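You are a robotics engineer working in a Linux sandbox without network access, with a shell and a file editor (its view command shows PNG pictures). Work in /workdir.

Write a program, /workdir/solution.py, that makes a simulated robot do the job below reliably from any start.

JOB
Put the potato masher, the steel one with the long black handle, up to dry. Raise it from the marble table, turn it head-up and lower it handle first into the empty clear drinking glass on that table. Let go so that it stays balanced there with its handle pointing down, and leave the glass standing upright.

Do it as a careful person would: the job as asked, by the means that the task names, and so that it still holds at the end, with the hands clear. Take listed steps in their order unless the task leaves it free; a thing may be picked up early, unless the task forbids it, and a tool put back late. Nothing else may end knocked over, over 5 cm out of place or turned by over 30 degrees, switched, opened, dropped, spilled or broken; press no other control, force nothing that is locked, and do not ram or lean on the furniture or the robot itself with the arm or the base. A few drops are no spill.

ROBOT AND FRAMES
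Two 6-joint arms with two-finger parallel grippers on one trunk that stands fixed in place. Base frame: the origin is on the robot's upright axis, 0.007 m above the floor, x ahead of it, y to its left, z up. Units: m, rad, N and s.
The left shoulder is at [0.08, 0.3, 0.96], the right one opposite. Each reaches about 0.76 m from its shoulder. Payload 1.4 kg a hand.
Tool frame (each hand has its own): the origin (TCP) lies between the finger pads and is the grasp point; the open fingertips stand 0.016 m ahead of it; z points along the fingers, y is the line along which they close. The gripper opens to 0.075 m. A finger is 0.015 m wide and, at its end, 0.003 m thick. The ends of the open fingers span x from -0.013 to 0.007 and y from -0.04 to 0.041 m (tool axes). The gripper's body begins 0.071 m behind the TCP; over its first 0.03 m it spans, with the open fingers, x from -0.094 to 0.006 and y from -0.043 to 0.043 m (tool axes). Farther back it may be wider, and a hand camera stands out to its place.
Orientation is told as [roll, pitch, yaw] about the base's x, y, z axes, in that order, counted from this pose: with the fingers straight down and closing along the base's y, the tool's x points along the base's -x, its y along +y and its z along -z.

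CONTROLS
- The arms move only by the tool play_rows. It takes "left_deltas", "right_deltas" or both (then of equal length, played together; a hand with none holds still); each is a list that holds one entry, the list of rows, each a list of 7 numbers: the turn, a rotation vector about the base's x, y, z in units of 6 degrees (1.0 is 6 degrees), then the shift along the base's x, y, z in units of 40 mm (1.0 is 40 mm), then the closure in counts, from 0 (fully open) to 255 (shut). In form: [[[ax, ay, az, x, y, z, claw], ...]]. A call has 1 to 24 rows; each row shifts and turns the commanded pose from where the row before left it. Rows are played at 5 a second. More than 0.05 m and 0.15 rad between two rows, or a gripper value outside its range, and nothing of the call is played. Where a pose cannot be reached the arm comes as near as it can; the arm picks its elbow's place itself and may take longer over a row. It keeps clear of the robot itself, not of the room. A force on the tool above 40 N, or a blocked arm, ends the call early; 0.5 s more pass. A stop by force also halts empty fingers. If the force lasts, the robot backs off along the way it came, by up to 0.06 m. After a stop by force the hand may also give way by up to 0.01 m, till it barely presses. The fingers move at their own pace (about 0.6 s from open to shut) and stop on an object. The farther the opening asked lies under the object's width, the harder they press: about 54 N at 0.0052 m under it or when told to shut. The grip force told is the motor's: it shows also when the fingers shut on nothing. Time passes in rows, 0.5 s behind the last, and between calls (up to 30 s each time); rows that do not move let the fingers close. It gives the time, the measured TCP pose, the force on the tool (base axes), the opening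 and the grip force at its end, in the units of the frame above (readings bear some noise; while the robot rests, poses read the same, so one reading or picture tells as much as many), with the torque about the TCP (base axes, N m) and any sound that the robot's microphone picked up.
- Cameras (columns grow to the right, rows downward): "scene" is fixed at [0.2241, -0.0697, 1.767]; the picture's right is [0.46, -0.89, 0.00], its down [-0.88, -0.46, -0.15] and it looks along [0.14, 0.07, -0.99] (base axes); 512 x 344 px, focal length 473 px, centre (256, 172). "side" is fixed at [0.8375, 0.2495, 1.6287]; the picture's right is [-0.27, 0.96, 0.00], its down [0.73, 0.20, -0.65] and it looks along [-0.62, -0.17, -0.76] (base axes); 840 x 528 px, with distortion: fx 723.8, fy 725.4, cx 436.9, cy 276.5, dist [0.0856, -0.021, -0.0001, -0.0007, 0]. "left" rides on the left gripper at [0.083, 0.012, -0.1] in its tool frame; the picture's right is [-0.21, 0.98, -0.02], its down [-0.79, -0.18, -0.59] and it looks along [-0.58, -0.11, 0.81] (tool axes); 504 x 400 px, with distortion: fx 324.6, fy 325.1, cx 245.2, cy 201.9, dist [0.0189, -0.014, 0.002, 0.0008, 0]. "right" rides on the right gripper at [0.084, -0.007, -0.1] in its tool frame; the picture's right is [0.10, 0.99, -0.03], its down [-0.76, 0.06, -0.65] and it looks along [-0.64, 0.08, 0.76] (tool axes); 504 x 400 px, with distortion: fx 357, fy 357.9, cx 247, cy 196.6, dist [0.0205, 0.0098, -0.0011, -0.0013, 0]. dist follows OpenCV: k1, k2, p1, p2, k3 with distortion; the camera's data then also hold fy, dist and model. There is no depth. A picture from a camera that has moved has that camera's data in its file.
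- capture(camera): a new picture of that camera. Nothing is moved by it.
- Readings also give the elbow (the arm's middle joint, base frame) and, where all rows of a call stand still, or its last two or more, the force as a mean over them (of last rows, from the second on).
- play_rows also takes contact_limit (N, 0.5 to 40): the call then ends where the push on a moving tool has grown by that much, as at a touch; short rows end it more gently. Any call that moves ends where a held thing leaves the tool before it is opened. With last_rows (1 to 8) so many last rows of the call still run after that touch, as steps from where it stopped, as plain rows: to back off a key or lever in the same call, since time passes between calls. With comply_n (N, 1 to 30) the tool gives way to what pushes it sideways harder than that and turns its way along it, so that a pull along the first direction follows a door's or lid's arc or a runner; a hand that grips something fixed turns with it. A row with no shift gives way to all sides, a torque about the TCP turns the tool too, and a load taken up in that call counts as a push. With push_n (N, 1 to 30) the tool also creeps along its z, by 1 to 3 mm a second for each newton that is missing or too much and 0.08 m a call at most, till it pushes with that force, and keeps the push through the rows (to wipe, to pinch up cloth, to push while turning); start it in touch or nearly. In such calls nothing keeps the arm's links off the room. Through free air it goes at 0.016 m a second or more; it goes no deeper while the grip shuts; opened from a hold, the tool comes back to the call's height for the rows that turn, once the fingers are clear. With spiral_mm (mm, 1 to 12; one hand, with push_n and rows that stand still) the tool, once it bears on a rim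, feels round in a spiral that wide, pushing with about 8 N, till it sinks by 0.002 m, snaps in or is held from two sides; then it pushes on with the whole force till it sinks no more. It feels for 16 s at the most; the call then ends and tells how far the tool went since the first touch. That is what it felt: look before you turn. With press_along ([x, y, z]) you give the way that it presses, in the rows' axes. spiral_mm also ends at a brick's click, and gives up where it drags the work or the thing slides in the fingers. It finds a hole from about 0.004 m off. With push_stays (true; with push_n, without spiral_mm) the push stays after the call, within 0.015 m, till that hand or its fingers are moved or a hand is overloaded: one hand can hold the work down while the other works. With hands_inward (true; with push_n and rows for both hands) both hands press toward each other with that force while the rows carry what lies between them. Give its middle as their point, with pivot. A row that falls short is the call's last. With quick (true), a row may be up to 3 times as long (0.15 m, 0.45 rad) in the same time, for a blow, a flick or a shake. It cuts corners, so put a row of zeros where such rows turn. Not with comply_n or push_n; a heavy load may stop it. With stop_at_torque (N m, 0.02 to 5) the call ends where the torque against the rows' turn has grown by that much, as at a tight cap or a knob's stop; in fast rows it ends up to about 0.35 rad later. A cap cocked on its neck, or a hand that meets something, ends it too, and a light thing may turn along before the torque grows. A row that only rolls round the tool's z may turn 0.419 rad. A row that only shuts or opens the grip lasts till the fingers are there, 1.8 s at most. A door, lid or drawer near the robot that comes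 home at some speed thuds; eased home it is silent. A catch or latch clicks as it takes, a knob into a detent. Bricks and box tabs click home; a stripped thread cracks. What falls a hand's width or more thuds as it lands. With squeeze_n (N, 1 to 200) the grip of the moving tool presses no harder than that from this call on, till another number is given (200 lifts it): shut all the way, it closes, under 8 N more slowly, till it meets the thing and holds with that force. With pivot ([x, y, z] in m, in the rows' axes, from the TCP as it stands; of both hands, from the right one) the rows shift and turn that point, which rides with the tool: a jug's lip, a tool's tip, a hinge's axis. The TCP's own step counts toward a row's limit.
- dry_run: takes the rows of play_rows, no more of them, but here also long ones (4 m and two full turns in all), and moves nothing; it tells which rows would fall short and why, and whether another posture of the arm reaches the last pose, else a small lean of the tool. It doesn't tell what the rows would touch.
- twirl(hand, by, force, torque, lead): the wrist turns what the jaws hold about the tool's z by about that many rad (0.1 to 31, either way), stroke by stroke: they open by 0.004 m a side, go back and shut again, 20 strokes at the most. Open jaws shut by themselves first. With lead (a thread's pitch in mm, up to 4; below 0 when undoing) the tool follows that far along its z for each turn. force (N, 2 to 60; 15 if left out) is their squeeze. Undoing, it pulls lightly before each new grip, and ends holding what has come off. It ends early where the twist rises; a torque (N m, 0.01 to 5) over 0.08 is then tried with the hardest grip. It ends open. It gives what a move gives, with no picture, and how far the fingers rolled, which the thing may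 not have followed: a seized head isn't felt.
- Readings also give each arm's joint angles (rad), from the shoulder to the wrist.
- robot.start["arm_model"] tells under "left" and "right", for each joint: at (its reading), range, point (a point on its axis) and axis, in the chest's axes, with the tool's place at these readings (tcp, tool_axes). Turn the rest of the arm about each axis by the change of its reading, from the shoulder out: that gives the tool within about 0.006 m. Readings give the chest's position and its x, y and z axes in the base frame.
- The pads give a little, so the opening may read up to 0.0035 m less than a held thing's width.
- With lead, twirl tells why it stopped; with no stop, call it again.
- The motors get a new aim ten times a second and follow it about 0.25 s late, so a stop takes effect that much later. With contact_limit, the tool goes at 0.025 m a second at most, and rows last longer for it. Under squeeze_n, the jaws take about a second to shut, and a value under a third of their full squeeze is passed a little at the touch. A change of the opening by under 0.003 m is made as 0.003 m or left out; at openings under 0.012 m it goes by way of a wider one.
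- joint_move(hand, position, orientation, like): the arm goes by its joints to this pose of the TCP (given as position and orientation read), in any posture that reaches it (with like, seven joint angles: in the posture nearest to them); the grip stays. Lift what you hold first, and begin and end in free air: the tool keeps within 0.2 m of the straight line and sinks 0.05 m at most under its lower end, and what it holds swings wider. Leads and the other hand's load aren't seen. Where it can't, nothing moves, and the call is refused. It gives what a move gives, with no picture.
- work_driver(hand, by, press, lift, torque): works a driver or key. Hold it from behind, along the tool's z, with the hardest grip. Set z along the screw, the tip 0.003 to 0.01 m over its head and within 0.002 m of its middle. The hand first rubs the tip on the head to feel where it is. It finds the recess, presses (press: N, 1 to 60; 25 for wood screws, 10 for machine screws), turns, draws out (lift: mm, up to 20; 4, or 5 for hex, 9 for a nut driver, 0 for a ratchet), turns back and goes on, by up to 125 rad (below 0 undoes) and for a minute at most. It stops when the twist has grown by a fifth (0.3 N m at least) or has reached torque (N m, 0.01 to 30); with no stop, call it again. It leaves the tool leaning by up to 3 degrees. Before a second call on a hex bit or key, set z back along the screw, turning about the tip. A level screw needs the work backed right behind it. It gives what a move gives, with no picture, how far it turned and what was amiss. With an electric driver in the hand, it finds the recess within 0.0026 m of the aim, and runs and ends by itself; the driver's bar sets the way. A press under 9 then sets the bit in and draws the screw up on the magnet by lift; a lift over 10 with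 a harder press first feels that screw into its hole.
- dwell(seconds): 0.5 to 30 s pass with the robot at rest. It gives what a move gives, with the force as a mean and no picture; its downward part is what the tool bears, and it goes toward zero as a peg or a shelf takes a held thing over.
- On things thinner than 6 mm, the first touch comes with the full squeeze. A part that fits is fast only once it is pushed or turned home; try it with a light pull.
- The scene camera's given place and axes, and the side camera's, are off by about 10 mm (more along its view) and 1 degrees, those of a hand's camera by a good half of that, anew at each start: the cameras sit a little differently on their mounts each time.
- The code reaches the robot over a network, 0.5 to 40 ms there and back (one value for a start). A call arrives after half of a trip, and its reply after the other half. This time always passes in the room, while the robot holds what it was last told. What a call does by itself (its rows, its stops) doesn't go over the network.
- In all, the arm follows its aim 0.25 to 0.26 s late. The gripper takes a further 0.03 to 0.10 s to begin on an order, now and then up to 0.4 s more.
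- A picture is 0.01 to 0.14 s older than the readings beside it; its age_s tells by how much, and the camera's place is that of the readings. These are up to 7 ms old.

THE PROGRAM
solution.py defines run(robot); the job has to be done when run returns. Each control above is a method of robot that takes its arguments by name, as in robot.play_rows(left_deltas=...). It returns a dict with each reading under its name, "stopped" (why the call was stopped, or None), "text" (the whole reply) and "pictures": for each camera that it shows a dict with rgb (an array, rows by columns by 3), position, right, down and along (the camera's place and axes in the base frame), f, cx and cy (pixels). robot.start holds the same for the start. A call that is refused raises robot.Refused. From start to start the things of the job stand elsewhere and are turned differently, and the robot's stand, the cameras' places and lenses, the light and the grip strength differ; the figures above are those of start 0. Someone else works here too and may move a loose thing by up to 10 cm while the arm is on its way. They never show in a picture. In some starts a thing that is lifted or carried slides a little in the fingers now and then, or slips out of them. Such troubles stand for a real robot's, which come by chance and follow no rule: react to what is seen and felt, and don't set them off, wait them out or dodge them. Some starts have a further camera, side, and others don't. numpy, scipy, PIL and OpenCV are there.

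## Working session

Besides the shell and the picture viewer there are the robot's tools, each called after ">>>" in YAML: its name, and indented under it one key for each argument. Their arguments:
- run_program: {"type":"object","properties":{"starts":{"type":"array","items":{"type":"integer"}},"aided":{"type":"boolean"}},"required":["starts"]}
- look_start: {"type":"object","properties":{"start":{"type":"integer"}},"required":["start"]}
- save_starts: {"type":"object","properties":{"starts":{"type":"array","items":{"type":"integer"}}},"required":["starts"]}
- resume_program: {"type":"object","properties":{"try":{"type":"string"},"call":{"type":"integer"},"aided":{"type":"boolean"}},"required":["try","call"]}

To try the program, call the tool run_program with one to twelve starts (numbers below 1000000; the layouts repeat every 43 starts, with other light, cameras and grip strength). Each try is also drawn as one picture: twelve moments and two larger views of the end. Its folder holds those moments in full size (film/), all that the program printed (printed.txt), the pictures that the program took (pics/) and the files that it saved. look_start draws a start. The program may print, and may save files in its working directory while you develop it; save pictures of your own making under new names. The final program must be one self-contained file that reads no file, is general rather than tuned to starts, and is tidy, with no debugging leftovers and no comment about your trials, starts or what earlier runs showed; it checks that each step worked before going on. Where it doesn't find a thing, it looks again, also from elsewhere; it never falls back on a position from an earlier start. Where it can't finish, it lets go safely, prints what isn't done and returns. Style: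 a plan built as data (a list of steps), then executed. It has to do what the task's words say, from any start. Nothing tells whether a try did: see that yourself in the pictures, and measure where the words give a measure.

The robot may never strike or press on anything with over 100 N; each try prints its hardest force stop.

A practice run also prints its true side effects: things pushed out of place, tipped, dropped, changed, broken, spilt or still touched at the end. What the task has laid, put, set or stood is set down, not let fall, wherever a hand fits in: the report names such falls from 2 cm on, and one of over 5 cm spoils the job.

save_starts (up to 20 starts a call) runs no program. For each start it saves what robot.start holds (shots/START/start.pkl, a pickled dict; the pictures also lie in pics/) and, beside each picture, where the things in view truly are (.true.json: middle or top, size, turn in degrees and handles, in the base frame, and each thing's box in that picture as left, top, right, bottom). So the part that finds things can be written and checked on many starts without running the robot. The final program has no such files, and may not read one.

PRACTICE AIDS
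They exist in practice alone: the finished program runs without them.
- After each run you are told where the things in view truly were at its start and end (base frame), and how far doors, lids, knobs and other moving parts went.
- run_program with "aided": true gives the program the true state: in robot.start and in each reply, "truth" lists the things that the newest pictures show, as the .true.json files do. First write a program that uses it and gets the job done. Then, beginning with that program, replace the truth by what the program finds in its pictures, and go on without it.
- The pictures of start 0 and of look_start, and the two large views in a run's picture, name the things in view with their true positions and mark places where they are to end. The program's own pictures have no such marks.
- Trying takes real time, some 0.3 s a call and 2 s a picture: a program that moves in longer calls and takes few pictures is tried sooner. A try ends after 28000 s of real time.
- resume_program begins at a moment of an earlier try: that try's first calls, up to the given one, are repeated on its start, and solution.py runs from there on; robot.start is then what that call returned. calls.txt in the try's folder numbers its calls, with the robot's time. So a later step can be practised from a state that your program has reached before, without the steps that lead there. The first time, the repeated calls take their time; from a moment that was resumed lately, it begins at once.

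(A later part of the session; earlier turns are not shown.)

```bash
cd /workdir && cat src/d_job.py
```

```text
# ---------------------------------------------------------------- moving

ROW_TURN, ROW_SHIFT = rad(6), 0.04  # the units of a row
BRISK, STEADY, SLOW, GENTLE = 0.035, 0.02, 0.01, 0.005  # the way gone in a row
PARKED = {hand: links(hand, [0.9 * side, -0.45, 2.05, 1.0, 0, 0])[-1] for hand, side in SIDE.items()}


class Arms:
    """Moves the arms. Rows are counted from the measured pose, so each move makes up for the sag so far."""

    def __init__(self, robot):
        self.robot, self.readings = robot, robot.start
        self.claw = dict.fromkeys(SIDE, 0)

    def tool(self, hand):
        return read_tool(self.readings, hand)

    def width(self, hand):
        return self.readings[hand + '_width']

    def balls(self, hand, tools=None):
        tools = self.tool(hand) if tools is None else tools
        return as_balls(arm_balls(hand, joints_for(hand, tools)[0]), BALL_RADII)

    def come_to_rest(self):
        self.readings = self.robot.dwell(seconds=1.0)

    def play(self, hand, steps):
        rows = [[*map(float, step), self.claw[hand]] for step in steps]
        self.readings = self.robot.play_rows(**{hand + '_deltas': [rows]})
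        return self.readings['stopped']

    def grip(self, hand, opening):
        claw = round(255 * (1 - opening / WIDE_OPEN))
        if claw != self.claw[hand]:
            self.claw[hand] = claw
            self.play(hand, np.zeros((3, 6)))

    def follow(self, hand, way, pace):
        """Lead the tool along close-set poses. Returns why it was stopped, or None."""
        effort = np.maximum(norm(np.diff(way[:, :3, 3], axis=0), axis=1),
                            norm(turn_between(way[:-1], way[1:]), axis=1) / 3.3)
        done = np.concatenate([[0], np.cumsum(effort + 1e-9)])
        way = way[np.searchsorted(done, np.linspace(0, done[-1], int(done[-1] / pace) + 2))]
        steps = np.hstack([turn_between(way[:-1], way[1:]) / ROW_TURN, np.diff(way[:, :3, 3], axis=0) / ROW_SHIFT])
        for rows in np.array_split(np.arange(len(steps)), (len(steps) + 23) // 24):
            stopped = self.play(hand, steps[rows])
            if stopped:
                return stopped
            tool, aim = self.tool(hand), way[rows[-1] + 1]
            if norm((tool - aim)[:3, 3]) > 0.035 or norm(turn_between(tool, aim)) > 0.2:
                return 'the arm fell short'
        return None

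    def line(self, hand, goal, pace):
        return self.follow(hand, blend(self.tool(hand), goal, np.linspace(0, 1, 200)), pace)

    def settle(self, hand, goal, pace, point=np.zeros(3), within=0.004):
        """Go straight to a pose, and correct till this point of the tool is there."""
        for _ in range(4):
            tool = self.tool(hand)
            if norm(place(tool, point) - place(goal, point)) < within and norm(turn_between(tool, goal)) < 0.05:
                break
            stopped = self.line(hand, goal, pace)
            if stopped:
                return stopped
        return None

    def feel(self, hand, goal, pace):
        """Go straight toward a pose, step by step. True if the tool comes to bear on something.

        The force reading is mostly friction, so a touch is told by the soft arm no longer following.
        """
        start = self.tool(hand)
        length, ahead = norm((goal - start)[:3, 3]), unit((goal - start)[:3, 3])
        gone, lag, slack = 0, 0, 0.024
        while gone < length - pace / 2:
            on_line, onward = blend(start, goal, np.array([gone, gone + pace]) / length)
            stopped = self.line(hand, onward @ inverse(on_line) @ blend(self.tool(hand), on_line, [0.4])[0], BRISK)
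            before, gone = gone, (self.tool(hand) - start)[:3, 3] @ ahead
            lag, slack = (0, 0.011) if gone - before > 0.35 * pace else (lag + pace + before - gone, slack)
            if stopped or lag > slack:
                self.line(hand, pose(-0.7 * lag * ahead) @ self.tool(hand), BRISK)
                return True
        return False


# ---------------------------------------------------------------- the job

TABLE_GUESS = 0.76  # where the search begins; the hand's camera and the fingers find the true height
CAMERA_ERROR = 0.04  # a thing found farther off than this has been moved
THINNEST_HOLD = 0.0006

# How the held masher is seen to be off from where it is believed, counted from the glass.
Sighting = namedtuple('Sighting', 'heel_error axis_error sight')


def ring(middle, radius, count):
    return middle + radius * heading(np.arange(count) * 2 * np.pi / count)


def parallax(sights, other):
    """The angle between lines of sight; a difference in their slopes counts for little."""
    return np.arccos(np.clip(unit(sights * [1, 1, 0.4]) @ unit(other * [1, 1, 0.4]), -1, 1))


def agree(sightings):
    """The errors of the heel and of the axis that best suit the sightings, and their discord."""
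    heel_errors, axis_errors, sights = map(np.array, zip(*sightings))
    across = unit(np.cross(sights, Z))
    scales = np.stack([across / 0.002, np.cross(across, sights) / 0.0055, sights / 0.03], 1)
    heel = np.linalg.lstsq(np.vstack(scales), (scales @ heel_errors[..., None]).ravel(), rcond=None)[0]
    axis = np.linalg.solve(across.T @ across + 0.7 * np.eye(3), across.T @ (across * axis_errors).sum(1))
    return heel, axis, norm(scales @ (heel_errors - heel)[..., None])


def glass_near(view, foot, radius, least=0.55):
    """The spot of the glass within a radius of a guess, or None. The view is levelled by it."""
    matches = find_glasses(view, foot[2], norm(map_points(foot[2]) - foot, axis=-1) < radius, 3)
    if not matches or matches[0][1] < least:
        return None
    sharp = view.sharpened()
    glass, _ = fit_glass(view, matches[0][0],
                         lambda glasses: sharp.glass_support(glasses) + view.glass_symmetry(glasses) / 2, 0.0025)
    return view.level_by(glass)


class Job:
    """What is known about the room, and the steps that work in it."""

    def __init__(self, robot):
        self.robot, self.arms = robot, Arms(robot)
        self.lenses = {hand: (View(hand, robot.start['pictures'][hand], robot.start, 1), self.arms.tool(hand))
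                       for hand in SIDE}
        unknown = np.ones((len(MAP_X), len(MAP_Y)), bool)
        self.room = Room(TABLE_GUESS, unknown, unknown)
        self.offset = np.zeros(3)  # what the hands have found the scene camera to be off by
        self.masher = self.grasp = self.held = self.stations = self.backdrop = self.seen_foot = None
        self.holding = self.in_glass = False

    @property
    def held_masher(self):
        return self.arms.tool(self.grasp.hand) @ inverse(self.held)

    @property
    def tip_in_hand(self):
        return place(inverse(self.held), TIP * X)

    @property
    def route(self):
        """The tool's poses at the stations, and after it has withdrawn."""
        tools = pose(self.room.glass) @ self.stations @ self.held
        return np.concatenate([tools, tools[-1:] @ WITHDRAWAL])

    def correct(self, shift):
        """Shift all that is known about the table's top."""
        self.offset = self.offset + shift
        self.room.move(shift)
        if self.grasp.spot is not None:
            self.grasp = self.grasp._replace(spot=pose(shift * [0.5, 0.5, 1]) @ self.grasp.spot)

    # Looking.

    def look(self, camera, distance):
        if camera in SIDE:
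            self.arms.come_to_rest()
        view = View(camera, self.robot.capture(camera=camera)['pictures'][camera], self.arms.readings, distance)
        if camera == 'scene':
            view.frame[:3, 3] += self.offset
        self.check()
        return view

    def views_of(self, hand, marks, count, route=None):
        """Views of the marks by a hand's camera, each from another side and clear of the other hand's route."""
        screens = self.arms.balls(OTHER[hand], route)
        tools, sights, merit = plan_vantages(self.room, hand, self.lenses[hand], marks, self.fixed_for(hand), screens)
        joints = joints_for(hand, tools)[0]
        apart = np.full(len(tools), rad(50))
        for _ in range(count):
            if not (apart > rad(12)).any():
                return
            effort = norm(joints - joints_for(hand, self.arms.tool(hand))[0], axis=1)
            best = np.argmax(np.where(apart > rad(12), merit + 2.5 * apart - 0.2 * effort, -np.inf))
            apart = np.minimum(apart, parallax(sights, sights[best]))
            try:
                way = plan_way(self.room, hand, self.arms.tool(hand), tools[best], self.fixed_for(hand))
            except Setback:
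                continue
            if not (self.arms.follow(hand, way, BRISK) or self.arms.settle(hand, tools[best], BRISK, within=0.015)):
                yield self.look(hand, 0.42)

    def overviews(self, first):
        """Views in which to search the table: the fixed cameras, then the hands' cameras."""
        yield first
        if 'side' in self.robot.start['pictures']:
            yield self.look('side', 1.0)
        for hand, side in SIDE.items():
            for x, y in ((0.45, 0.1), (0.68, 0.08), (0.55, 0.33)):
                yield from self.views_of(hand, ring([x, y * side, self.room.level], 0.16, 12), 1)
            self.park(hand)

    def sighting(self, views, believed, foot, spread):
        """The sighting of the held masher in views of what has changed, or None."""
        seen, _ = fit_masher(views, believed, (spread, spread, 0.01), rad([12, 3, 3]), -0.16, 0.3, 1200)
        seen, _ = fit_masher(views[:1], seen, (0.003, 0.003, 0.01), rad([5, 1.5, 1.5]), -0.16, 0.2)
        if views[0].masher_support(seen[None])[0] < 0.55:
            return None
        seen, _ = fit_masher([views[0].sharpened()], seen, (0.002, 0.002, 0.005), rad([5, 1, 1]), -0.16, 0.2)
        eye, heel = views[0].eye, place(believed, HEEL * X)
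        seen_heel = eye + unit(place(seen, HEEL * X) - eye) * norm(heel - eye)
        return Sighting(seen_heel - heel, (seen - believed)[:3, 0], unit(foot + GLASS_HEIGHT * Z - eye))

    def sight_over_glass(self, view):
        """A sighting of the held masher, or None. It is told from the room behind it by moving it aside."""
        hand, masher = self.grasp.hand, self.held_masher
        self.seen_foot = glass_near(view, self.room.glass, 0.15)
        if self.seen_foot is None:
            return None
        tool = self.arms.tool(hand)
        aside = pose(0.04 * np.outer([1, -1], unit(np.cross(Z, masher[:3, 3] - view.eye))) + 0.01 * Z) @ tool
        joints, play = joints_for(hand, aside)
        gap = between(arm_balls(hand, joints), BALL_RADII, self.arms.balls(view.name))
        self.check(self.arms.line(hand, aside[np.argmax(np.minimum(play, 4 * gap - 0.08))], SLOW))
        self.backdrop = self.look(view.name, view.distance)
        self.backdrop.frame = view.frame
        views = [view.against(self.backdrop), self.backdrop.against(view)]
        views[1].frame = tool @ inverse(self.arms.tool(hand)) @ view.frame
        self.check(self.arms.settle(hand, tool, SLOW, self.tip_in_hand, 0.01))
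        sighting = self.sighting(views, masher, self.seen_foot, 0.024)
        return sighting and sighting._replace(heel_error=sighting.heel_error + self.room.glass - self.seen_foot)

    def measure_over_glass(self):
        """Set the beliefs about the glass and the grip right by two views from the free hand.

        Returns by how much the handle was off.
        """
        hand, foot, masher = self.grasp.hand, self.room.glass, self.held_masher
        marks = np.vstack([ring(foot, 0.05, 6), ring(foot + GLASS_HEIGHT * Z, 0.055, 8),
                           ring(place(masher, HEEL * X), 0.04, 8), ring(place(masher, NECK * X), 0.03, 6)])
        sightings = []
        for sighting in filter(None, map(self.sight_over_glass, self.views_of(OTHER[hand], marks, 6, self.route))):
            for earlier in reversed(sightings):
                heel_error, axis_error, discord = agree([earlier, sighting])
                if parallax(earlier.sight, sighting.sight) > rad(22) and discord < 3:
                    masher = self.held_masher
                    heel = place(masher, HEEL * X) + heel_error - foot
                    self.held = pose(rotation=turn(np.cross(axis_error @ masher[:3, :3], X))) @ self.held
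                    self.room.glass = place(self.held_masher, HEEL * X) - heel
                    return norm(heel_error)
            sightings.append(sighting)
        raise Setback('the handle and the glass are not to be seen together')

    def measure_in_glass(self):
        """By how much the handle is off, across the view of the free hand, which has kept still.

        None if the holding hand hides the glass.
        """
        view = self.look(self.backdrop.name, self.backdrop.distance)
        view.frame, view.is_level = self.backdrop.frame, True
        if view.at(view.open, ring(self.seen_foot + GLASS_HEIGHT * Z, RIM_RADIUS + 0.01, 12)).mean() < 0.6:
            return None
        foot = glass_near(view, self.seen_foot, 0.025, 0.45)
        if foot is None:
            raise Setback('the glass is not where it was')
        believed = pose(foot - self.room.glass) @ self.held_masher
        sighting = self.sighting([view.against(self.backdrop)], believed, foot, 0.008)
        if sighting is None:
            raise Setback('the handle is not to be seen in the glass')
        return sighting.heel_error

    # Moving.

    def check(self, stopped=None):
        if self.holding and self.arms.width(self.grasp.hand) < THINNEST_HOLD:
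            self.holding = False
            raise Slip('the masher slipped from the fingers')
        if stopped:
            raise Setback(stopped)

    def fixed_for(self, hand):
        """Balls that this hand must go round: the other arm, and the masher where it is held or stands."""
        balls = [self.arms.balls(OTHER[hand])]
        if self.holding and hand != self.grasp.hand:
            balls.append(as_balls(place(self.held_masher, MASHER_BALLS[:, :3]), MASHER_BALLS[:, 3] + 0.01))
        elif self.in_glass and not self.holding:
            balls += [as_balls(ring(self.room.glass + height * Z, 0.45 * height - 0.03, 8), 0.05)
                      for height in (0.13, 0.17, 0.21)]
        return np.vstack(balls)

    def travel(self, hand, goal):
        held = self.held if self.holding and hand == self.grasp.hand else None
        stopped = None
        for _ in range(2):
            way = plan_way(self.room, hand, self.arms.tool(hand), goal, self.fixed_for(hand), held)
            stopped = self.arms.follow(hand, way, BRISK if held is None else STEADY)
            self.check()
            if not stopped:
                break
        self.check(stopped)

    def park(self, hand):
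        if norm((self.arms.tool(hand) - PARKED[hand])[:3, 3]) > 0.04:
            self.travel(hand, PARKED[hand])

    def steer(self, goal, stages=1):
        """Move the held masher straight to a pose."""
        hand = self.grasp.hand
        for aim in blend(self.arms.tool(hand), goal, np.arange(1, stages) / stages) if stages > 1 else []:
            self.check(self.arms.line(hand, aim, SLOW))
        self.check(self.arms.settle(hand, goal, SLOW, self.tip_in_hand, 0.005))

    def touch_down(self, hand, expected):
        """Lower the hand till it bears on something. Returns how far above the expected pose that is."""
        self.arms.feel(hand, pose(-0.04 * Z) @ expected, GENTLE)
        self.check()
        return (self.arms.tool(hand) - expected)[2, 3]

    def lay_down(self):
        """Lower the level masher to the table, let go and draw the hand back."""
        hand = self.grasp.hand
        tool = self.arms.tool(hand)
        self.touch_down(hand, pose((self.room.level + FINGERTIP - tool[2, 3]) * Z) @ tool)
        self.holding = False
        self.arms.grip(hand, GRASP_OPENING)
        self.arms.line(hand, hovering(self.arms.tool(hand)), STEADY)

    def draw_out(self):
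        """Raise the held masher straight up till its tip is clear of the rim."""
        rise = place(self.route[0], self.tip_in_hand)[2] - place(self.held_masher, TIP * X)[2]
        if rise > 0.015:
            self.steer(pose(rise * Z) @ self.arms.tool(self.grasp.hand), int(rise / 0.03) + 1)
        self.in_glass = False

    def plan_stations(self):
        self.stations, rating = plan_stations(self.grasp.hand, self.room.glass, self.held)
        if rating < -0.1:
            raise Setback('the glass is out of reach')

    # The steps.

    def free_hands(self):
        """Lay the masher back on the table if it is held."""
        if not self.holding:
            return
        hand, held = self.grasp.hand, self.grasp.held
        self.park(OTHER[hand])
        if self.in_glass:
            self.draw_out()
        masher = self.held_masher
        if masher[2, 3] > self.room.level + 0.09 or self.room.masher_clearance(masher) < 0:
            spots = np.concatenate([[self.masher], free_spots(self.room)])
            merit = (rate_grasps(self.room, hand, spots @ held) - norm(spots - self.masher, axis=(1, 2)) / 4
                     + 10 * np.minimum(self.room.masher_clearance(spots), 0.07))
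            over_spot = pose(LIFT * Z) @ spots[np.argmax(merit)] @ held
            self.travel(hand, over_spot)
            self.check(self.arms.settle(hand, over_spot, SLOW, within=0.01))
        self.lay_down()

    def clear_view(self):
        for hand in sorted(SIDE, key=lambda hand: self.grasp is not None and hand == self.grasp.hand):
            tool = self.arms.tool(hand)
            if tool[2, 3] < self.room.level + 0.08:
                self.arms.grip(hand, GRASP_OPENING)
                self.arms.line(hand, hovering(tool, self.room.level + 0.11 - tool[2, 3]), STEADY)
            self.park(hand)
            self.arms.grip(hand, WIDE_OPEN)

    def survey(self):
        level, known = TABLE_GUESS + self.offset[2], self.room.glass
        scene = self.look('scene', 1.0)
        top, things = map_table(scene, level)
        cells = map_points(level)
        self.room = Room(level, top, things, known)
        in_reach = np.min([norm((cells - shoulder)[..., :2], axis=-1) for shoulder in SHOULDER.values()], 0) < 0.9
        region = in_reach & (cells[..., 0] > 0.2) & (top | (scene.at(scene.open, cells) < 0.5))

        def hidden_by(points, radii):
            shadows = scene.eye + (points - scene.eye) * (level - scene.eye[2]) / (points[:, 2:] - scene.eye[2])
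            return between(cells[..., None, :], 0, as_balls(shadows, radii)) < 0

        for view in self.overviews(scene):
            masher, support = find_lying_masher(view, level, region)
            if support > 0.58 and not (self.in_glass and norm((place(masher, TIP * X) - known)[:2]) < 0.05):
                break
        else:
            raise Setback('the masher is not to be seen on the table')
        middle = place(masher, NECK * X)
        ray = middle - view.eye
        slide = ray * (level + place(LYING, NECK * X)[2] - middle[2]) / ray[2]
        self.masher, self.in_glass = pose(slide) @ laid_flat(masher, NECK), False
        under_masher = hidden_by(place(self.masher, MASHER_BALLS[:, :3]), MASHER_BALLS[:, 3] + 0.024)
        glass = self.find_glass(scene, region & ~under_masher, known)
        under_glass = hidden_by(glass + np.linspace(0, GLASS_HEIGHT, 4)[:, None] * Z, RIM_RADIUS + 0.024)
        self.room = Room(level, top, things & ~under_masher & ~under_glass, glass)

    def find_glass(self, scene, region, known):
        """The first likely spot of the glass that is known already or that a hand's camera bears out."""
        level = self.room.level
        for view in self.overviews(scene):
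            for glass, support in find_glasses(view, level, region, 4):
                if support < 0.5:
                    break
                ray = place(glass, GLASS_HEIGHT * Z) - view.eye
                foot = glass[:3, 3] + ray * (level - glass[2, 3]) / ray[2]
                if known is not None and norm((foot - known)[:2]) < 0.015:
                    return foot
                hand = min(SIDE, key=lambda hand: norm(foot - SHOULDER[hand]))
                self.room.glass = foot
                marks = np.vstack([ring(foot, 0.07, 8), ring(foot + GLASS_HEIGHT * Z, 0.07, 8)])
                if any(glass_near(near, foot, 0.07) is not None for near in self.views_of(hand, marks, 2)):
                    return foot
        raise Setback('the glass is not to be seen')

    def approach(self):
        """Choose a grasp and bring the open fingers close over it, guided by the hand's camera."""
        self.grasp = plan_grasp(self.room, self.masher)
        hand, approach = self.grasp.hand, self.grasp.approach
        self.park(OTHER[hand])
        self.travel(hand, hovering(self.masher @ approach))
        self.sight_grasp(0.018)
        self.arms.grip(hand, GRASP_OPENING)
        self.check(self.arms.settle(hand, hovering(self.masher @ approach, 0.05), STEADY, within=0.008))
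        self.sight_grasp(0.006)

    def sight_grasp(self, spread):
        hand, approach, _, _ = self.grasp
        along = approach[0, 3]
        view = self.look(hand, 0.2)
        masher, _ = fit_masher([view], self.masher, (spread, spread, 0.7 * spread), rad([3, 3, 3]), along, 0.5, 1200)
        shift = place(masher, along * X) - place(self.masher, along * X)
        match = max(view.head_match(masher), view.masher_support(masher[None])[0][0] if along < NECK else 0)
        if match < 0.66 or norm(shift) > 3.2 * spread:
            raise Setback('the masher is not where it was')
        self.correct(shift if norm(shift[:2]) < CAMERA_ERROR else shift * Z)
        self.masher = laid_flat(masher, along)
        tool = self.masher @ approach
        if joints_for(hand, tool)[1] < -0.03 or self.room.hand_clearance(tool) < 0.004:
            raise Setback('this grasp is out of reach')

    def take(self):
        hand, approach, held, _ = self.grasp
        tool, by_handle = self.masher @ approach, held[0, 3] < NECK
        self.check(self.arms.settle(hand, pose(0.026 * Z) @ tool, SLOW))
        height = self.touch_down(hand, tool)
        if not -0.035 < height < 0.02:
            raise Setback('the fingers did not meet the table where it should be')
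        if by_handle or abs(held[2, 1]) > 0.3:
            self.arms.grip(hand, 0.032 if by_handle else 0.024)
            height = self.touch_down(hand, tool)
        self.correct(height * Z)
        self.arms.grip(hand, 0)
        thinnest, thickest = (0.008, 0.026) if by_handle else (THINNEST_HOLD, 0.007)
        if not thinnest < self.arms.width(hand) < thickest:
            self.offset = self.offset * Z
            raise Setback('the fingers missed the masher')
        self.holding, self.held = True, held
        self.check(self.arms.settle(hand, pose(LIFT * Z) @ self.arms.tool(hand), SLOW, within=0.008))

    def shift(self):
        hand, _, held, spot = self.grasp
        self.check(self.arms.settle(hand, pose(LIFT * Z) @ spot @ held, SLOW, within=0.01))
        self.lay_down()

    def check_hold(self):
        view = self.look(self.grasp.hand, 0.15)
        masher, _ = fit_masher([view], self.held_masher, (0.006, 0.006, 0.006), rad([6, 1.5, 1.5]), 0, 1)
        if view.head_match(masher) < 0.55:
            raise Setback('the plate does not sit square in the fingers')

    def upend(self):
        self.plan_stations()
        self.travel(self.grasp.hand, self.route[0])

    def centre(self):
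        hand = self.grasp.hand
        for _ in range(5):
            self.draw_out()
            self.steer(self.route[0])
            error = self.measure_over_glass()
            if joints_for(hand, self.route)[1].min() < LEAST_PLAY / 2:
                self.plan_stations()
            elif error < 0.016:
                self.steer(self.route[0])
                return
            swept = self.arms.balls(hand, blend(self.arms.tool(hand), self.route[0], [0.5, 1]))
            if between(swept[:, :3], swept[:, 3], self.arms.balls(OTHER[hand])) < 0.02:
                self.park(OTHER[hand])
        raise Setback('the handle does not come to rest over the glass')

    def enter(self):
        self.in_glass = True
        blocked = self.arms.feel(self.grasp.hand, self.route[1], SLOW)
        self.check('the handle met something on its way in' if blocked else None)
        error = self.measure_in_glass()
        if error is None or norm(error) > 0.018:
            raise Setback('the handle is not seen where it should be in the glass')
        self.room.glass = self.room.glass - error

    def seat(self):
        self.steer(self.route[2], 5)
        self.touch_down(self.grasp.hand, self.route[3])
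        error = self.measure_in_glass()
        tip = place(self.held_masher, TIP * X) - self.room.glass + (0 if error is None else error)
        if abs(tip[2] - GLASS_FLOOR) > 0.02 or norm(tip[:2]) > RIM_RADIUS:
            raise Setback('the handle is not on the floor of the glass')

    def release(self):
        """Open the fingers by degrees, so that the masher settles against the rim, and withdraw them."""
        hand = self.grasp.hand
        self.park(OTHER[hand])
        self.holding, tool = False, self.arms.tool(hand)
        for opening in (0.006, 0.01, 0.015, 0.022, 0.035, 0.06):
            self.arms.grip(hand, opening)
        for aim in blend(tool, tool @ WITHDRAWAL, [0.15, 0.35, 0.6, 1]):
            self.arms.line(hand, aim, GENTLE)

    def verify(self):
        foot = self.room.glass
        hand = min(SIDE, key=lambda hand: norm(foot - SHOULDER[hand]))
        marks = np.vstack([ring(foot + height * Z, 0.06, 8) for height in (0, 0.1, 0.2)])
        for view in itertools.chain([self.look('scene', 1.0)], self.views_of(hand, marks, 4)):
            seen_foot = glass_near(view, foot, 0.08, 0.5)
            if seen_foot is not None and find_standing_masher(view, seen_foot)[1] > 0.55:
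                return
        raise Setback('the masher is not to be seen standing in the glass')
```

```bash
cd /workdir && cat src/c_plan.py src/e_run.py src/z_dev.py
```

```text
# ---------------------------------------------------------------- planning

SLIM_HEIGHT, BULKY_HEIGHT = 0.03, 0.09  # other things are taken to be about as high as they are wide
LEAST_PLAY = 0.08
HOVER, LIFT, WITHDRAWAL = 0.095, 0.035, pose(-0.08 * Z)
LEAN, TIP_ASIDE = rad(19), 0.02  # about as the masher comes to rest in the glass


def outside(*gaps):
    """Distance to a solid, from the gaps to it along axes that stand square to each other."""
    gaps = np.array(gaps)
    return norm(np.maximum(gaps, 0), axis=0) + np.minimum(gaps.max(0), 0)


def between(middles, radii, balls):
    """The least gap between each set of balls and the fixed balls (rows of x, y, z, radius)."""
    squares = (middles ** 2).sum(-1)[..., None] - 2 * middles @ balls[:, :3].T + (balls[:, :3] ** 2).sum(-1)
    return ((np.sqrt(np.maximum(squares, 0)) - balls[:, 3]).min(-1) - radii).min(-1)


def as_balls(middles, radii):
    return np.column_stack([middles.reshape(-1, 3), np.resize(radii, middles.size // 3)])


class Room:
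    """The table and what the hands have to keep clear of."""

    def __init__(self, level, top, things, glass=None):
        self.level, self.on_table, self.from_things = level, depth_in(top), -depth_in(things)
        self.from_bulky = -depth_in(self.from_things < -0.021) - 0.024
        self.shift, self.glass = np.zeros(3), glass

    def move(self, shift):
        self.shift, self.glass, self.level = self.shift + shift, self.glass + shift, self.level + shift[2]

    def inland(self, points):
        """How far points lie inside the table's edge."""
        return look_up(self.on_table, points - self.shift)

    def elbow_room(self, points):
        """How far points lie from the other things, seen from above."""
        return look_up(self.from_things, points - self.shift)

    def clearance(self, middles, radii):
        """The least gap between each set of balls and the things, the glass and the trunk."""
        height = middles[..., 2] - self.level
        gaps = [outside(self.elbow_room(middles), height - SLIM_HEIGHT) + 0.01,
                outside(look_up(self.from_bulky, middles - self.shift), height - BULKY_HEIGHT) + 0.01,
                outside(*np.moveaxis(np.abs(middles - BEAM_MIDDLE) - BEAM_HALF, -1, 0)),
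                norm(middles[..., :2] - POST_MIDDLE, axis=-1) - POST_RADIUS]
        if self.glass is not None:
            apart = middles - self.glass
            gaps.append(outside(norm(apart[..., :2], axis=-1) - RIM_RADIUS, apart[..., 2] - GLASS_HEIGHT))
        return (np.min(gaps, 0) - radii).min(-1)

    def hand_clearance(self, tools):
        return self.clearance(place(tools, GRASPING_HAND[:, :3]), GRASPING_HAND[:, 3])

    def masher_clearance(self, mashers):
        middles = place(mashers, MASHER_BALLS[:, :3])
        return np.minimum(self.clearance(middles, MASHER_BALLS[:, 3]), self.inland(middles).min(-1))


Grips = namedtuple('Grips', 'held skew poise')
Grasp = namedtuple('Grasp', 'hand approach held spot')  # spot: where to lay the masher, or None for the glass


def grips_at(spots, across, pitches, rolls=(0,), skews=(0,)):
    """Ways to hold the lying masher with the fingertips on the table.

    Held is the tool's pose in the masher's frame. Skew is how the masher turns to that pose as the
    fingers close on it askew. Poise rates how plain the grip is.
    """
    spot, flip, pitch, roll, skew = grid(range(len(spots)), [0, np.pi], rad(pitches), rad(rolls), rad(skews))
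    points = np.array(spots)[spot] @ [X, Y]
    points[:, 2] = FINGERTIP + 0.012 * np.abs(roll) - place(LYING, points)[:, 2]
    held = pose(points, about(X, roll) @ TOOL_DOWN @ about(Z, across + flip) @ about(Y, -pitch))
    overhang = np.maximum(NECK - points[:, 0], 0)
    poise = 1 - 0.4 * np.abs(pitch - 0.1) - 0.7 * np.abs(skew) - (0.7 + 6 * overhang) * np.abs(roll) - 2 * overhang
    poise *= 1 - 14 * np.abs(points[:, 1])
    grips = held, pose(points, about(Z, skew)) @ pose(-points), np.maximum(poise, 0.02)
    body = GRASPING_HAND[GRASPING_HAND[:, 2] < -0.07]
    lowest = (place(LYING @ held, body[:, :3])[..., 2] - body[:, 3]).min(-1)
    rides_over = overhang * np.abs(roll) > 0.03  # the higher finger would miss the low end of the handle
    return Grips(*(values[(lowest > 0.005) & ~rides_over] for values in grips))


PITCHES, ROLLS, SKEWS = [-10, 0, 10, 20, 29, 37], [0, -12, 12, -24, 24], [0, -20, 20]
HANDLE_SPOTS = [(x, 0) for x in (-0.122, -0.15, -0.18, -0.205)]
WIRE_SPOTS = [(-0.045, -WIRE_SPREAD), (-0.045, WIRE_SPREAD)]
PLATE_GRIPS = grips_at([(0, 0)], np.pi / 2, PITCHES)
SHIFT_GRIPS = Grips(*map(np.concatenate, zip(
    grips_at([(0, 0)], np.pi / 2, PITCHES, skews=SKEWS),
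    grips_at(HANDLE_SPOTS, 0, PITCHES, ROLLS, SKEWS),
    grips_at(WIRE_SPOTS, 0, PITCHES[1:], ROLLS, SKEWS))))
FAR_GRIPS = Grips(*map(np.concatenate, zip(
    grips_at(HANDLE_SPOTS + [(-0.215, 0)], 0, [37, 42], ROLLS, SKEWS + [-35, 35]),
    grips_at(WIRE_SPOTS, 0, PITCHES[1:] + [42], [-24, 24, -35, 35, -45, 45], SKEWS))))


def hovering(tools, height=HOVER):
    """The tool drawn back along its fingers till it is this much higher."""
    return tools @ pose(height * Z / np.minimum(tools[..., 2, 2:3], -0.7))


def rate_grasps(room, hand, tools):
    """From 0 (barely possible) to 1 (ample reach and room) for each of these tool poses."""
    stations = np.array([tools, pose(LIFT * Z) @ tools, hovering(tools)])
    rating = (joints_for(hand, stations)[1].min(0) - LEAST_PLAY) / 0.25
    reached = rating > 0
    gap = room.hand_clearance(stations[:, reached]).min(0)
    rating[reached] = np.minimum(rating[reached], (gap - 0.01) / 0.04)
    return np.minimum(rating, 1)


def plan_stations(hand, glass, held):
    """The best poses of the masher, from the foot of the glass, on its way in, and their rating.

    Its tip is over the rim, deep in the glass, beside the wall and at last on the floor. It ends
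    leaning with the handle's narrow side at the rim: let go upright, it would fall against the rim
    and tip the glass.
    """
    swing, entry, side = grid(rad(np.arange(-60, 61, 15)), rad([0, 7, 13]), [1, -1])
    outward = bearing_of(glass - SHOULDER[hand])
    upright = about(Y, -np.pi / 2)
    upright = about(Z, outward + swing - bearing_of(upright @ held[:3, 2])) @ upright
    lean_way = side[:, None] * upright[..., 1]
    reaching, leaning = entry[:, None] * np.cross(heading(outward), Z), LEAN * np.cross(Z, lean_way)
    tips = [(GLASS_HEIGHT + 0.045) * Z, 0.05 * Z, 0.035 * Z - 0.8 * TIP_ASIDE * lean_way,
            GLASS_FLOOR * Z - TIP_ASIDE * lean_way]
    tilts = turn([reaching, reaching / 2, leaning, leaning])
    stations = np.array([pose(tip, tilt @ upright) @ pose(-TIP * X) for tip, tilt in zip(tips, tilts)])
    tools = pose(glass) @ stations @ held
    play = joints_for(hand, np.concatenate([tools, tools[-1:] @ WITHDRAWAL]))[1].min(0)
    rating = np.minimum((play - LEAST_PLAY) / 0.25, 1)
    slipping_out = np.maximum((lean_way * tools[0, :, :3, 2]).sum(1), 0)
    rating *= np.where(rating > 0, 1 - 0.2 * np.abs(swing) - 1.5 * entry - 0.5 * slipping_out, 1)
    return stations[:, rating.argmax()], rating.max()


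def rate_plate_grasps(room, mashers):
    """Ratings, by hand, masher pose and grip, for taking the masher by its plate to the glass."""
    ratings = []
    for hand in SIDE:
        onward = [plan_stations(hand, room.glass, held)[1] for held in PLATE_GRIPS.held]
        rating = rate_grasps(room, hand, mashers[:, None] @ PLATE_GRIPS.held)
        ratings.append(np.minimum(rating, onward) * PLATE_GRIPS.poise)
    return np.array(ratings)


def free_spots(room):
    """Poses in which the masher could lie on the table before the robot."""
    x, y, yaw = grid(np.arange(0.3, 0.72, 0.035), np.arange(-0.42, 0.43, 0.035), rad(np.arange(0, 360, 15)))
    spots = lying(x, y, room.level, yaw)
    spots[:, :3, 3] -= NECK * heading(yaw)
    return spots[room.masher_clearance(spots) > 0.04]


def plan_shift(room, masher, grips, to_beat=0):
    """A grasp by which the masher can be laid where its plate is easier to take, or None.

    If one shift cannot bring it to such a spot, it is brought nearer to one.
    """
    spots = free_spots(room)
    worth = rate_plate_grasps(room, spots).max((0, 2))
    if not (worth > to_beat).any():
        return None
    ends = place(np.concatenate([[masher], spots]), [[0, 0, 0], TIP * X]).reshape(-1, 6)
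    travel = norm(ends[1:] - ends[0], axis=1)
    remaining = KDTree(ends[1:][worth > to_beat]).query(ends)[0]
    worth = np.where(worth > to_beat, worth, -2 - 5 * remaining[1:]) - 1.4 * travel
    useful = remaining[1:] <= max(remaining[0] - 0.04, 0)
    spots, worth = spots[useful], worth[useful]
    options = []
    for hand in SIDE:
        ease = rate_grasps(room, hand, masher @ grips.skew @ grips.held)
        for k in np.argsort(-ease * grips.poise)[:min(40, (ease > 0).sum())]:
            held, skew, poise = (values[k] for values in grips)
            there = rate_grasps(room, hand, spots @ held)
            merit = worth + 1.5 * poise * np.minimum(ease[k], there)
            options += [(merit[j], Grasp(hand, skew @ held, held, spots[j])) for j in np.flatnonzero(there > 0)]
    for _, grasp in sorted(options, key=lambda option: -option[0]):
        tools = blend(masher @ grasp.approach, grasp.spot @ grasp.held, np.linspace(0, 1, 16))
        gaps = room.masher_clearance(tools @ inverse(grasp.held)), room.hand_clearance(tools)
        if (gaps[0].min() >= min(0.03, room.masher_clearance(masher) - 0.003)
                and gaps[1].min() >= min(0.03, gaps[1][0] - 0.003)
                and joints_for(grasp.hand, pose(LIFT * Z) @ tools)[1].min() > LEAST_PLAY):
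            return grasp
    return None


def plan_grasp(room, masher):
    """The next grasp: by the plate if that leads to the glass with ease, else one that shifts the masher."""
    ratings = rate_plate_grasps(room, masher[None])[:, 0]
    hand, grip = np.unravel_index(ratings.argmax(), ratings.shape)
    held, rating = PLATE_GRIPS.held[grip], ratings.max()
    if rating > 0:
        shift = rating < 0.45 and plan_shift(room, masher, SHIFT_GRIPS, rating + 0.2)
        return shift or Grasp(list(SIDE)[hand], held, held, None)
    for grips, doubt in ((SHIFT_GRIPS, 0), (FAR_GRIPS, 0), (FAR_GRIPS, 0.01), (FAR_GRIPS, 0.02)):
        grasp = plan_shift(room, pose(-doubt * X) @ masher, grips)  # it may lie nearer than it seems
        if grasp:
            return grasp
    raise Setback('no hand can take the masher to the glass')


def plan_way(room, hand, start, goal, fixed, grip=None):
    """Tool poses along a curve in joint space that keeps the arm and what it holds in the clear."""
    first, last = joints_for(hand, start)[0], joints_for(hand, goal)[0]
    radii = BALL_RADII if grip is None else np.concatenate([BALL_RADII, MASHER_BALLS[:, 3]])

    def curves(bends, count):
        shares = np.linspace(0, 1, count)[:, None]
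        return first + shares * (last - first) + np.sin(np.pi * shares * [1, 2, 3]) @ bends.reshape(-1, 3, 6)

    def examine(joints):
        middles, tools = arm_balls(hand, joints), links(hand, joints)[-1]
        overhang = np.zeros(joints.shape[:-1])
        if grip is not None:
            mashers = tools @ inverse(grip)
            middles = np.concatenate([middles, place(mashers, MASHER_BALLS[:, :3])], -2)
            overhang = np.maximum(0.08 - room.inland(place(mashers, NECK * X)), 0)
        gap = np.min([room.clearance(middles, radii), between(middles, radii, fixed),
                      (middles[..., 2] - radii).min(-1) - room.level], 0)
        play = np.minimum(np.minimum(joints - JOINT_LOW, JOINT_HIGH - joints).min(-1), joints_for(hand, tools)[1])
        length = norm(np.diff(middles, axis=-3), axis=-1).max(-1).sum(-1)
        return gap, play, length + 3 * overhang.mean(-1)

    def merit(bends):
        gap, play, cost = examine(curves(bends, 26))
        want = np.maximum(0.05 - gap, 0) + 0.3 * np.maximum(0.15 - play, 0)
        return -cost - 30 * want.mean(-1) - 30 * want.max(-1)

    def fits(bends, least_gap, least_play):
        gap, play, _ = examine(curves(bends, 60)[0])
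        return (gap.min() > min(least_gap, gap[0], gap[-1]) - 0.004
                and play.min() > min(least_play, play[0], play[-1]) - 0.02)

    bends = np.zeros(18)
    if grip is not None or not fits(bends, 0.045, 0.12):
        for width, count in ((0.25, 80), (0.5, 300)):
            bends, _ = climb(merit, np.repeat([width, width / 2, width / 4], 6), count, 14, 0.8)
            if fits(bends, 0.02, 0.05):
                break
        else:
            raise Setback(f'there is no clear way for the {hand} arm')
    return links(hand, curves(bends, 500)[0])[-1]


def plan_vantages(room, hand, lens, marks, fixed, screens):
    """Tool poses from which the hand's camera sees the marks, with their lines of sight and merit.

    The lens is an earlier view of that camera with the tool's pose in it; it tells what the fingers
    hide. The arm keeps clear of the fixed balls, and both it and its view keep clear of the screens.
    """
    view, tool = lens
    bearing, slope, distance, roll, dip = grid(rad(np.arange(0, 360, 10)), rad([30, 40, 50, 62]),
                                               [0.28, 0.35, 0.43], rad(np.arange(0, 360, 20)), rad([10, 20]))
    axes = about(Z, bearing) @ about(Y, slope + np.pi / 2) @ about(Z, roll)
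    cameras = pose(marks.mean(0) - distance[:, None] * axes[..., 2], axes @ about(X, -dip))
    tools = cameras @ inverse(view.frame) @ tool
    joints, play = joints_for(hand, tools)
    middles, gap = arm_balls(hand, joints[play > 0.15]), np.zeros(len(tools))
    gap[play > 0.15] = np.min([room.clearance(middles, BALL_RADII),
                               between(middles, BALL_RADII, np.vstack([fixed, screens])),
                               (middles[..., 2] - BALL_RADII).min(-1) - room.level - GLASS_HEIGHT], 0)
    merit = np.minimum(play, 0.3) + 10 * np.minimum(gap, 0.07) - 1.5 * distance - 0.5 * slope
    cameras, tools, sights, merit = (values[gap > 0.035] for values in (cameras, tools, axes[..., 2], merit))
    if len(tools):
        eyes = cameras[:, None, :3, 3]
        rays, to_screens = unit(marks - eyes), screens[:, :3] - eyes
        misses = (to_screens ** 2).sum(-1)[:, None] - np.maximum(rays @ np.swapaxes(to_screens, 1, 2), 0) ** 2
        hidden = (misses < (screens[:, 3] + 0.01) ** 2).any(-1)
        shown = view.at(view.open, place(view.frame @ inverse(cameras), marks))
        behind = eyes + rays * (room.level - eyes[..., 2:]) / np.minimum(rays[..., 2:], -0.02)
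        plain = np.minimum(room.inland(behind), room.elbow_room(behind)) > 0.01
        merit += (3 * shown - 4 * hidden + plain).mean(-1)
    return tools, sights, merit


# ---------------------------------------------------------------- the plan

# A step is skipped unless its condition holds. The work goes on with the step named under "then",
# else with the next one; after a setback it goes on with the step named under "retry".
Step = namedtuple('Step', 'name action condition then retry', defaults=(None, None, 'free the hands'))
PLAN = [
    Step('free the hands', Job.free_hands),
    Step('draw the arms out of the view', Job.clear_view),
    Step('find the masher and the glass', Job.survey),
    Step('bring a hand over the masher', Job.approach),
    Step('take the masher and raise it', Job.take),
    Step('lay it within easy reach', Job.shift, lambda job: job.grasp.spot is not None, then='free the hands'),
    Step('see that it sits in the fingers', Job.check_hold),
    Step('turn it head-up', Job.upend),
    Step('centre its handle over the glass', Job.centre),
    Step('lower the handle into the glass', Job.enter, retry='centre its handle over the glass'),
    Step('set it on the floor of the glass', Job.seat, retry='centre its handle over the glass'),
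    Step('let go', Job.release),
    Step('draw the hand away', Job.clear_view, retry='draw the hand away'),
    Step('see that it stands in the upright glass', Job.verify),
    Step('draw the arms clear', Job.clear_view, retry='draw the arms clear'),
]
MOST_SETBACKS, MOST_STEPS = 9, 110


def give_up(job, index, errors):
    for action in (Job.free_hands, Job.clear_view):
        try:
            action(job)
        except errors as error:
            print(f'While giving up: {error}.')
    print('Not done: ' + '; '.join(step.name for step in PLAN[index:] if step.condition is None) + '.')


def run(robot):
    job, errors = Job(robot), (Setback, robot.Refused)
    names = [step.name for step in PLAN]
    index = setbacks = 0
    for _ in range(MOST_STEPS):
        if index == len(PLAN):
            print('Done: the masher stands handle down in the glass.')
            return
        step = PLAN[index]
        if step.condition and not step.condition(job):
            index += 1
            continue
        try:
            step.action(job)
            index = names.index(step.then) if step.then else index + 1
        except errors as error:
            print(f'Could not {step.name}: {error}.')
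            setbacks += 1
            if setbacks == MOST_SETBACKS:
                break
            index = names.index(step.retry)
            if isinstance(error, Slip):
                index = names.index('draw the hand away') if job.in_glass else 0
    give_up(job, index, errors)


# ================================================================ practice wrapper
import pickle, time, traceback
np.set_printoptions(precision=3, suppress=True, linewidth=220)
_LOG = []; _TRUTH = {}
def _mm(v): return np.round(np.asarray(v) * 1e3).astype(int)
def _tm(m):
    M = pose(m['centre'], about(Z, rad(m['yaw'])) @ about(Y, -rad(m['tilt'])))
    a = unit(np.array(m['centre']) - m['handles'][0])
    if abs(a[2]) > 0.3: M[:3, 0] = a
    return M @ pose(.128 * X)
def _tg(g): return np.array([*g['centre'][:2], g['foot_top_z'][0]])
class _Spy:
    def __init__(s, r): s._r = r; s.start = r.start; s.Refused = r.Refused; s.last = r.start; s.tag = ''; s.n = 0
    def capture(s, camera):
        o = s._r.capture(camera=camera); s.n += 1
        for t in o.get('truth') or []: _TRUTH[t['name']] = t
        p = dict(o['pictures'][camera]); p['rgb'] = cv2.imencode('.png', p['rgb'])[1]
        _LOG.append(dict(kind='cap', n=s.n, tag=s.tag, camera=camera, pic=p, readings={k: v for k, v in s.last.items() if k not in ('pictures', 'truth')},
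                         truth={t['name']: t for t in o.get('truth') or []}))
        return o
    def __getattr__(s, name):
        def call(**kw):
            s.last = o = getattr(s._r, name)(**kw); s.n += 1
            _LOG.append(dict(kind=name, n=s.n, tag=s.tag, kw=kw, out={k: v for k, v in o.items() if k not in ('pictures', 'truth')}))
            for l in o['text'].split('\n'):
                if 'reach' in l or 'heard' in l or ('stopped' in l and 'as much as' not in l): print('   !', s.n, l)
            return o
        return call
def _wrap(owner, name, after):
    f = owner[name] if isinstance(owner, dict) else getattr(owner, name)
    def g(*a, **k):
        r = f(*a, **k)
        try: after(r, *a)
        except Exception: traceback.print_exc()
        return r
    if isinstance(owner, dict): owner[name] = g
    else: setattr(owner, name, g)
def _note(key, value):
    [e for e in _LOG if e['kind'] == 'cap'][-1].setdefault(key, []).append(value)
def _a_fit(r, views, guess, *a):
    _note('masher', (r[0], r[1], guess, a, views[0].frame.copy()))
    if len(a) > 2: print('   fit %.2f' % r[1], np.ravel(views[0].masher_support(r[0][None])).round(2), 'moved', _mm(place(r[0], a[2] * X) - place(guess, a[2] * X)))
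def _a_glass(r, view, level, region, count):
    _note('glass', (r, map_points(level)[region].mean(0), view.frame.copy())); print('   glass', [(_mm(a[:3, 3]).tolist(), round(float(b), 2)) for a, b in r[:2]])
def _true(job):
    """true tip from the glass and axis, carried from the last picture to now by the readings"""
    e = [e for e in _LOG if e['kind'] == 'cap'][-1]; T = e['truth']
    if 'potato masher' not in T or 'juice glass' not in T: return None
    h = job.grasp.hand; M = job.arms.tool(h) @ inverse(read_tool(e['readings'], h)) @ _tm(T['potato masher'])
    return place(M, TIP * X) - _tg(T['juice glass']), M[:3, 0], T['juice glass']['tilt']
def _report(job, what, extra=0):
    M = job.held_masher; tip = place(M, TIP * X) - job.room.glass + extra; t = _true(job)
    print('   %s tip' % what, _mm(tip), np.degrees(M[:2, 0]).round(), *(() if t is None else ('ERR', _mm(tip - t[0]), np.degrees(M[:2, 0] - t[1][:2]).round(), 'tilt', t[2])))
def _a_agree(r, s): print('   agree', _mm(r[0]), 'discord %.1f parallax %.0f' % (r[2], np.degrees(parallax(s[0].sight, s[1].sight))))
def _a_grasp(g, room, M):
    print('   masher', _mm(M[:3, 3]), 'yaw %.0f' % np.degrees(bearing_of(M[:3, 0])), g.hand, 'at', _mm(g.held[:2, 3]), 'tilt %.0f roll %.0f skew %.0f' % tuple(np.degrees([np.arccos(-g.held[2, 2]), np.arcsin(g.held[2, 1]), turn_between(g.held, g.approach)[2]])),
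          'ease %.2f' % rate_grasps(room, g.hand, (M @ g.approach)[None])[0], 'direct' if g.spot is None else ('to', _mm(g.spot[:3, 3]), round(np.degrees(bearing_of(g.spot[:3, 0])))))
_wrap(globals(), 'fit_masher', _a_fit); _wrap(globals(), 'find_glasses', _a_glass); _wrap(globals(), 'plan_grasp', _a_grasp)
_wrap(globals(), 'find_lying_masher', lambda r, *a: print('   lying %.2f' % r[1]))
_wrap(Job, 'measure_over_glass', lambda r, job: _report(job, 'over')); _wrap(Job, 'measure_in_glass', lambda r, job: _report(job, 'hidden') if r is None else _report(job, 'in %s' % _mm(r), r)); _wrap(globals(), 'agree', _a_agree)
_wrap(View, 'head_match', lambda r, *a: print('   head %.2f' % r)); _wrap(globals(), 'find_standing_masher', lambda r, v, f: print('   standing %s %.2f lean %.0f' % (v.name, r[1], np.degrees(np.arccos(r[0][2, 0])))))
_wrap(Job, 'touch_down', lambda r, *a: print('   touch', _mm(r)))
_wrap(Arms, 'grip', lambda r, arms, hand, o: o == 0 and print('   width', arms.width(hand), arms.readings[hand + '_finger_force']))
def _step(st):
    def act(job):
        job.robot.tag = st.action.__name__; print(f'[{job.robot.n} t={job.arms.readings["clock"]:.0f}]', st.action.__name__); st.action(job)
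    return st._replace(action=act)
PLAN = [_step(s) for s in PLAN]
MOST_SETBACKS = 4
_run = run
def run(robot):
    try: _run(_Spy(robot))
    finally:
        pickle.dump(_LOG, open('log.pkl', 'wb')); open('trace.txt', 'w').write('\n'.join(_OUT) + '\n')
_OUT = []; _print = print
def print(*a):
    t = ' '.join(map(str, a)); _OUT.append(t)
    if t[0] not in ' [': _print(t[:110])
```

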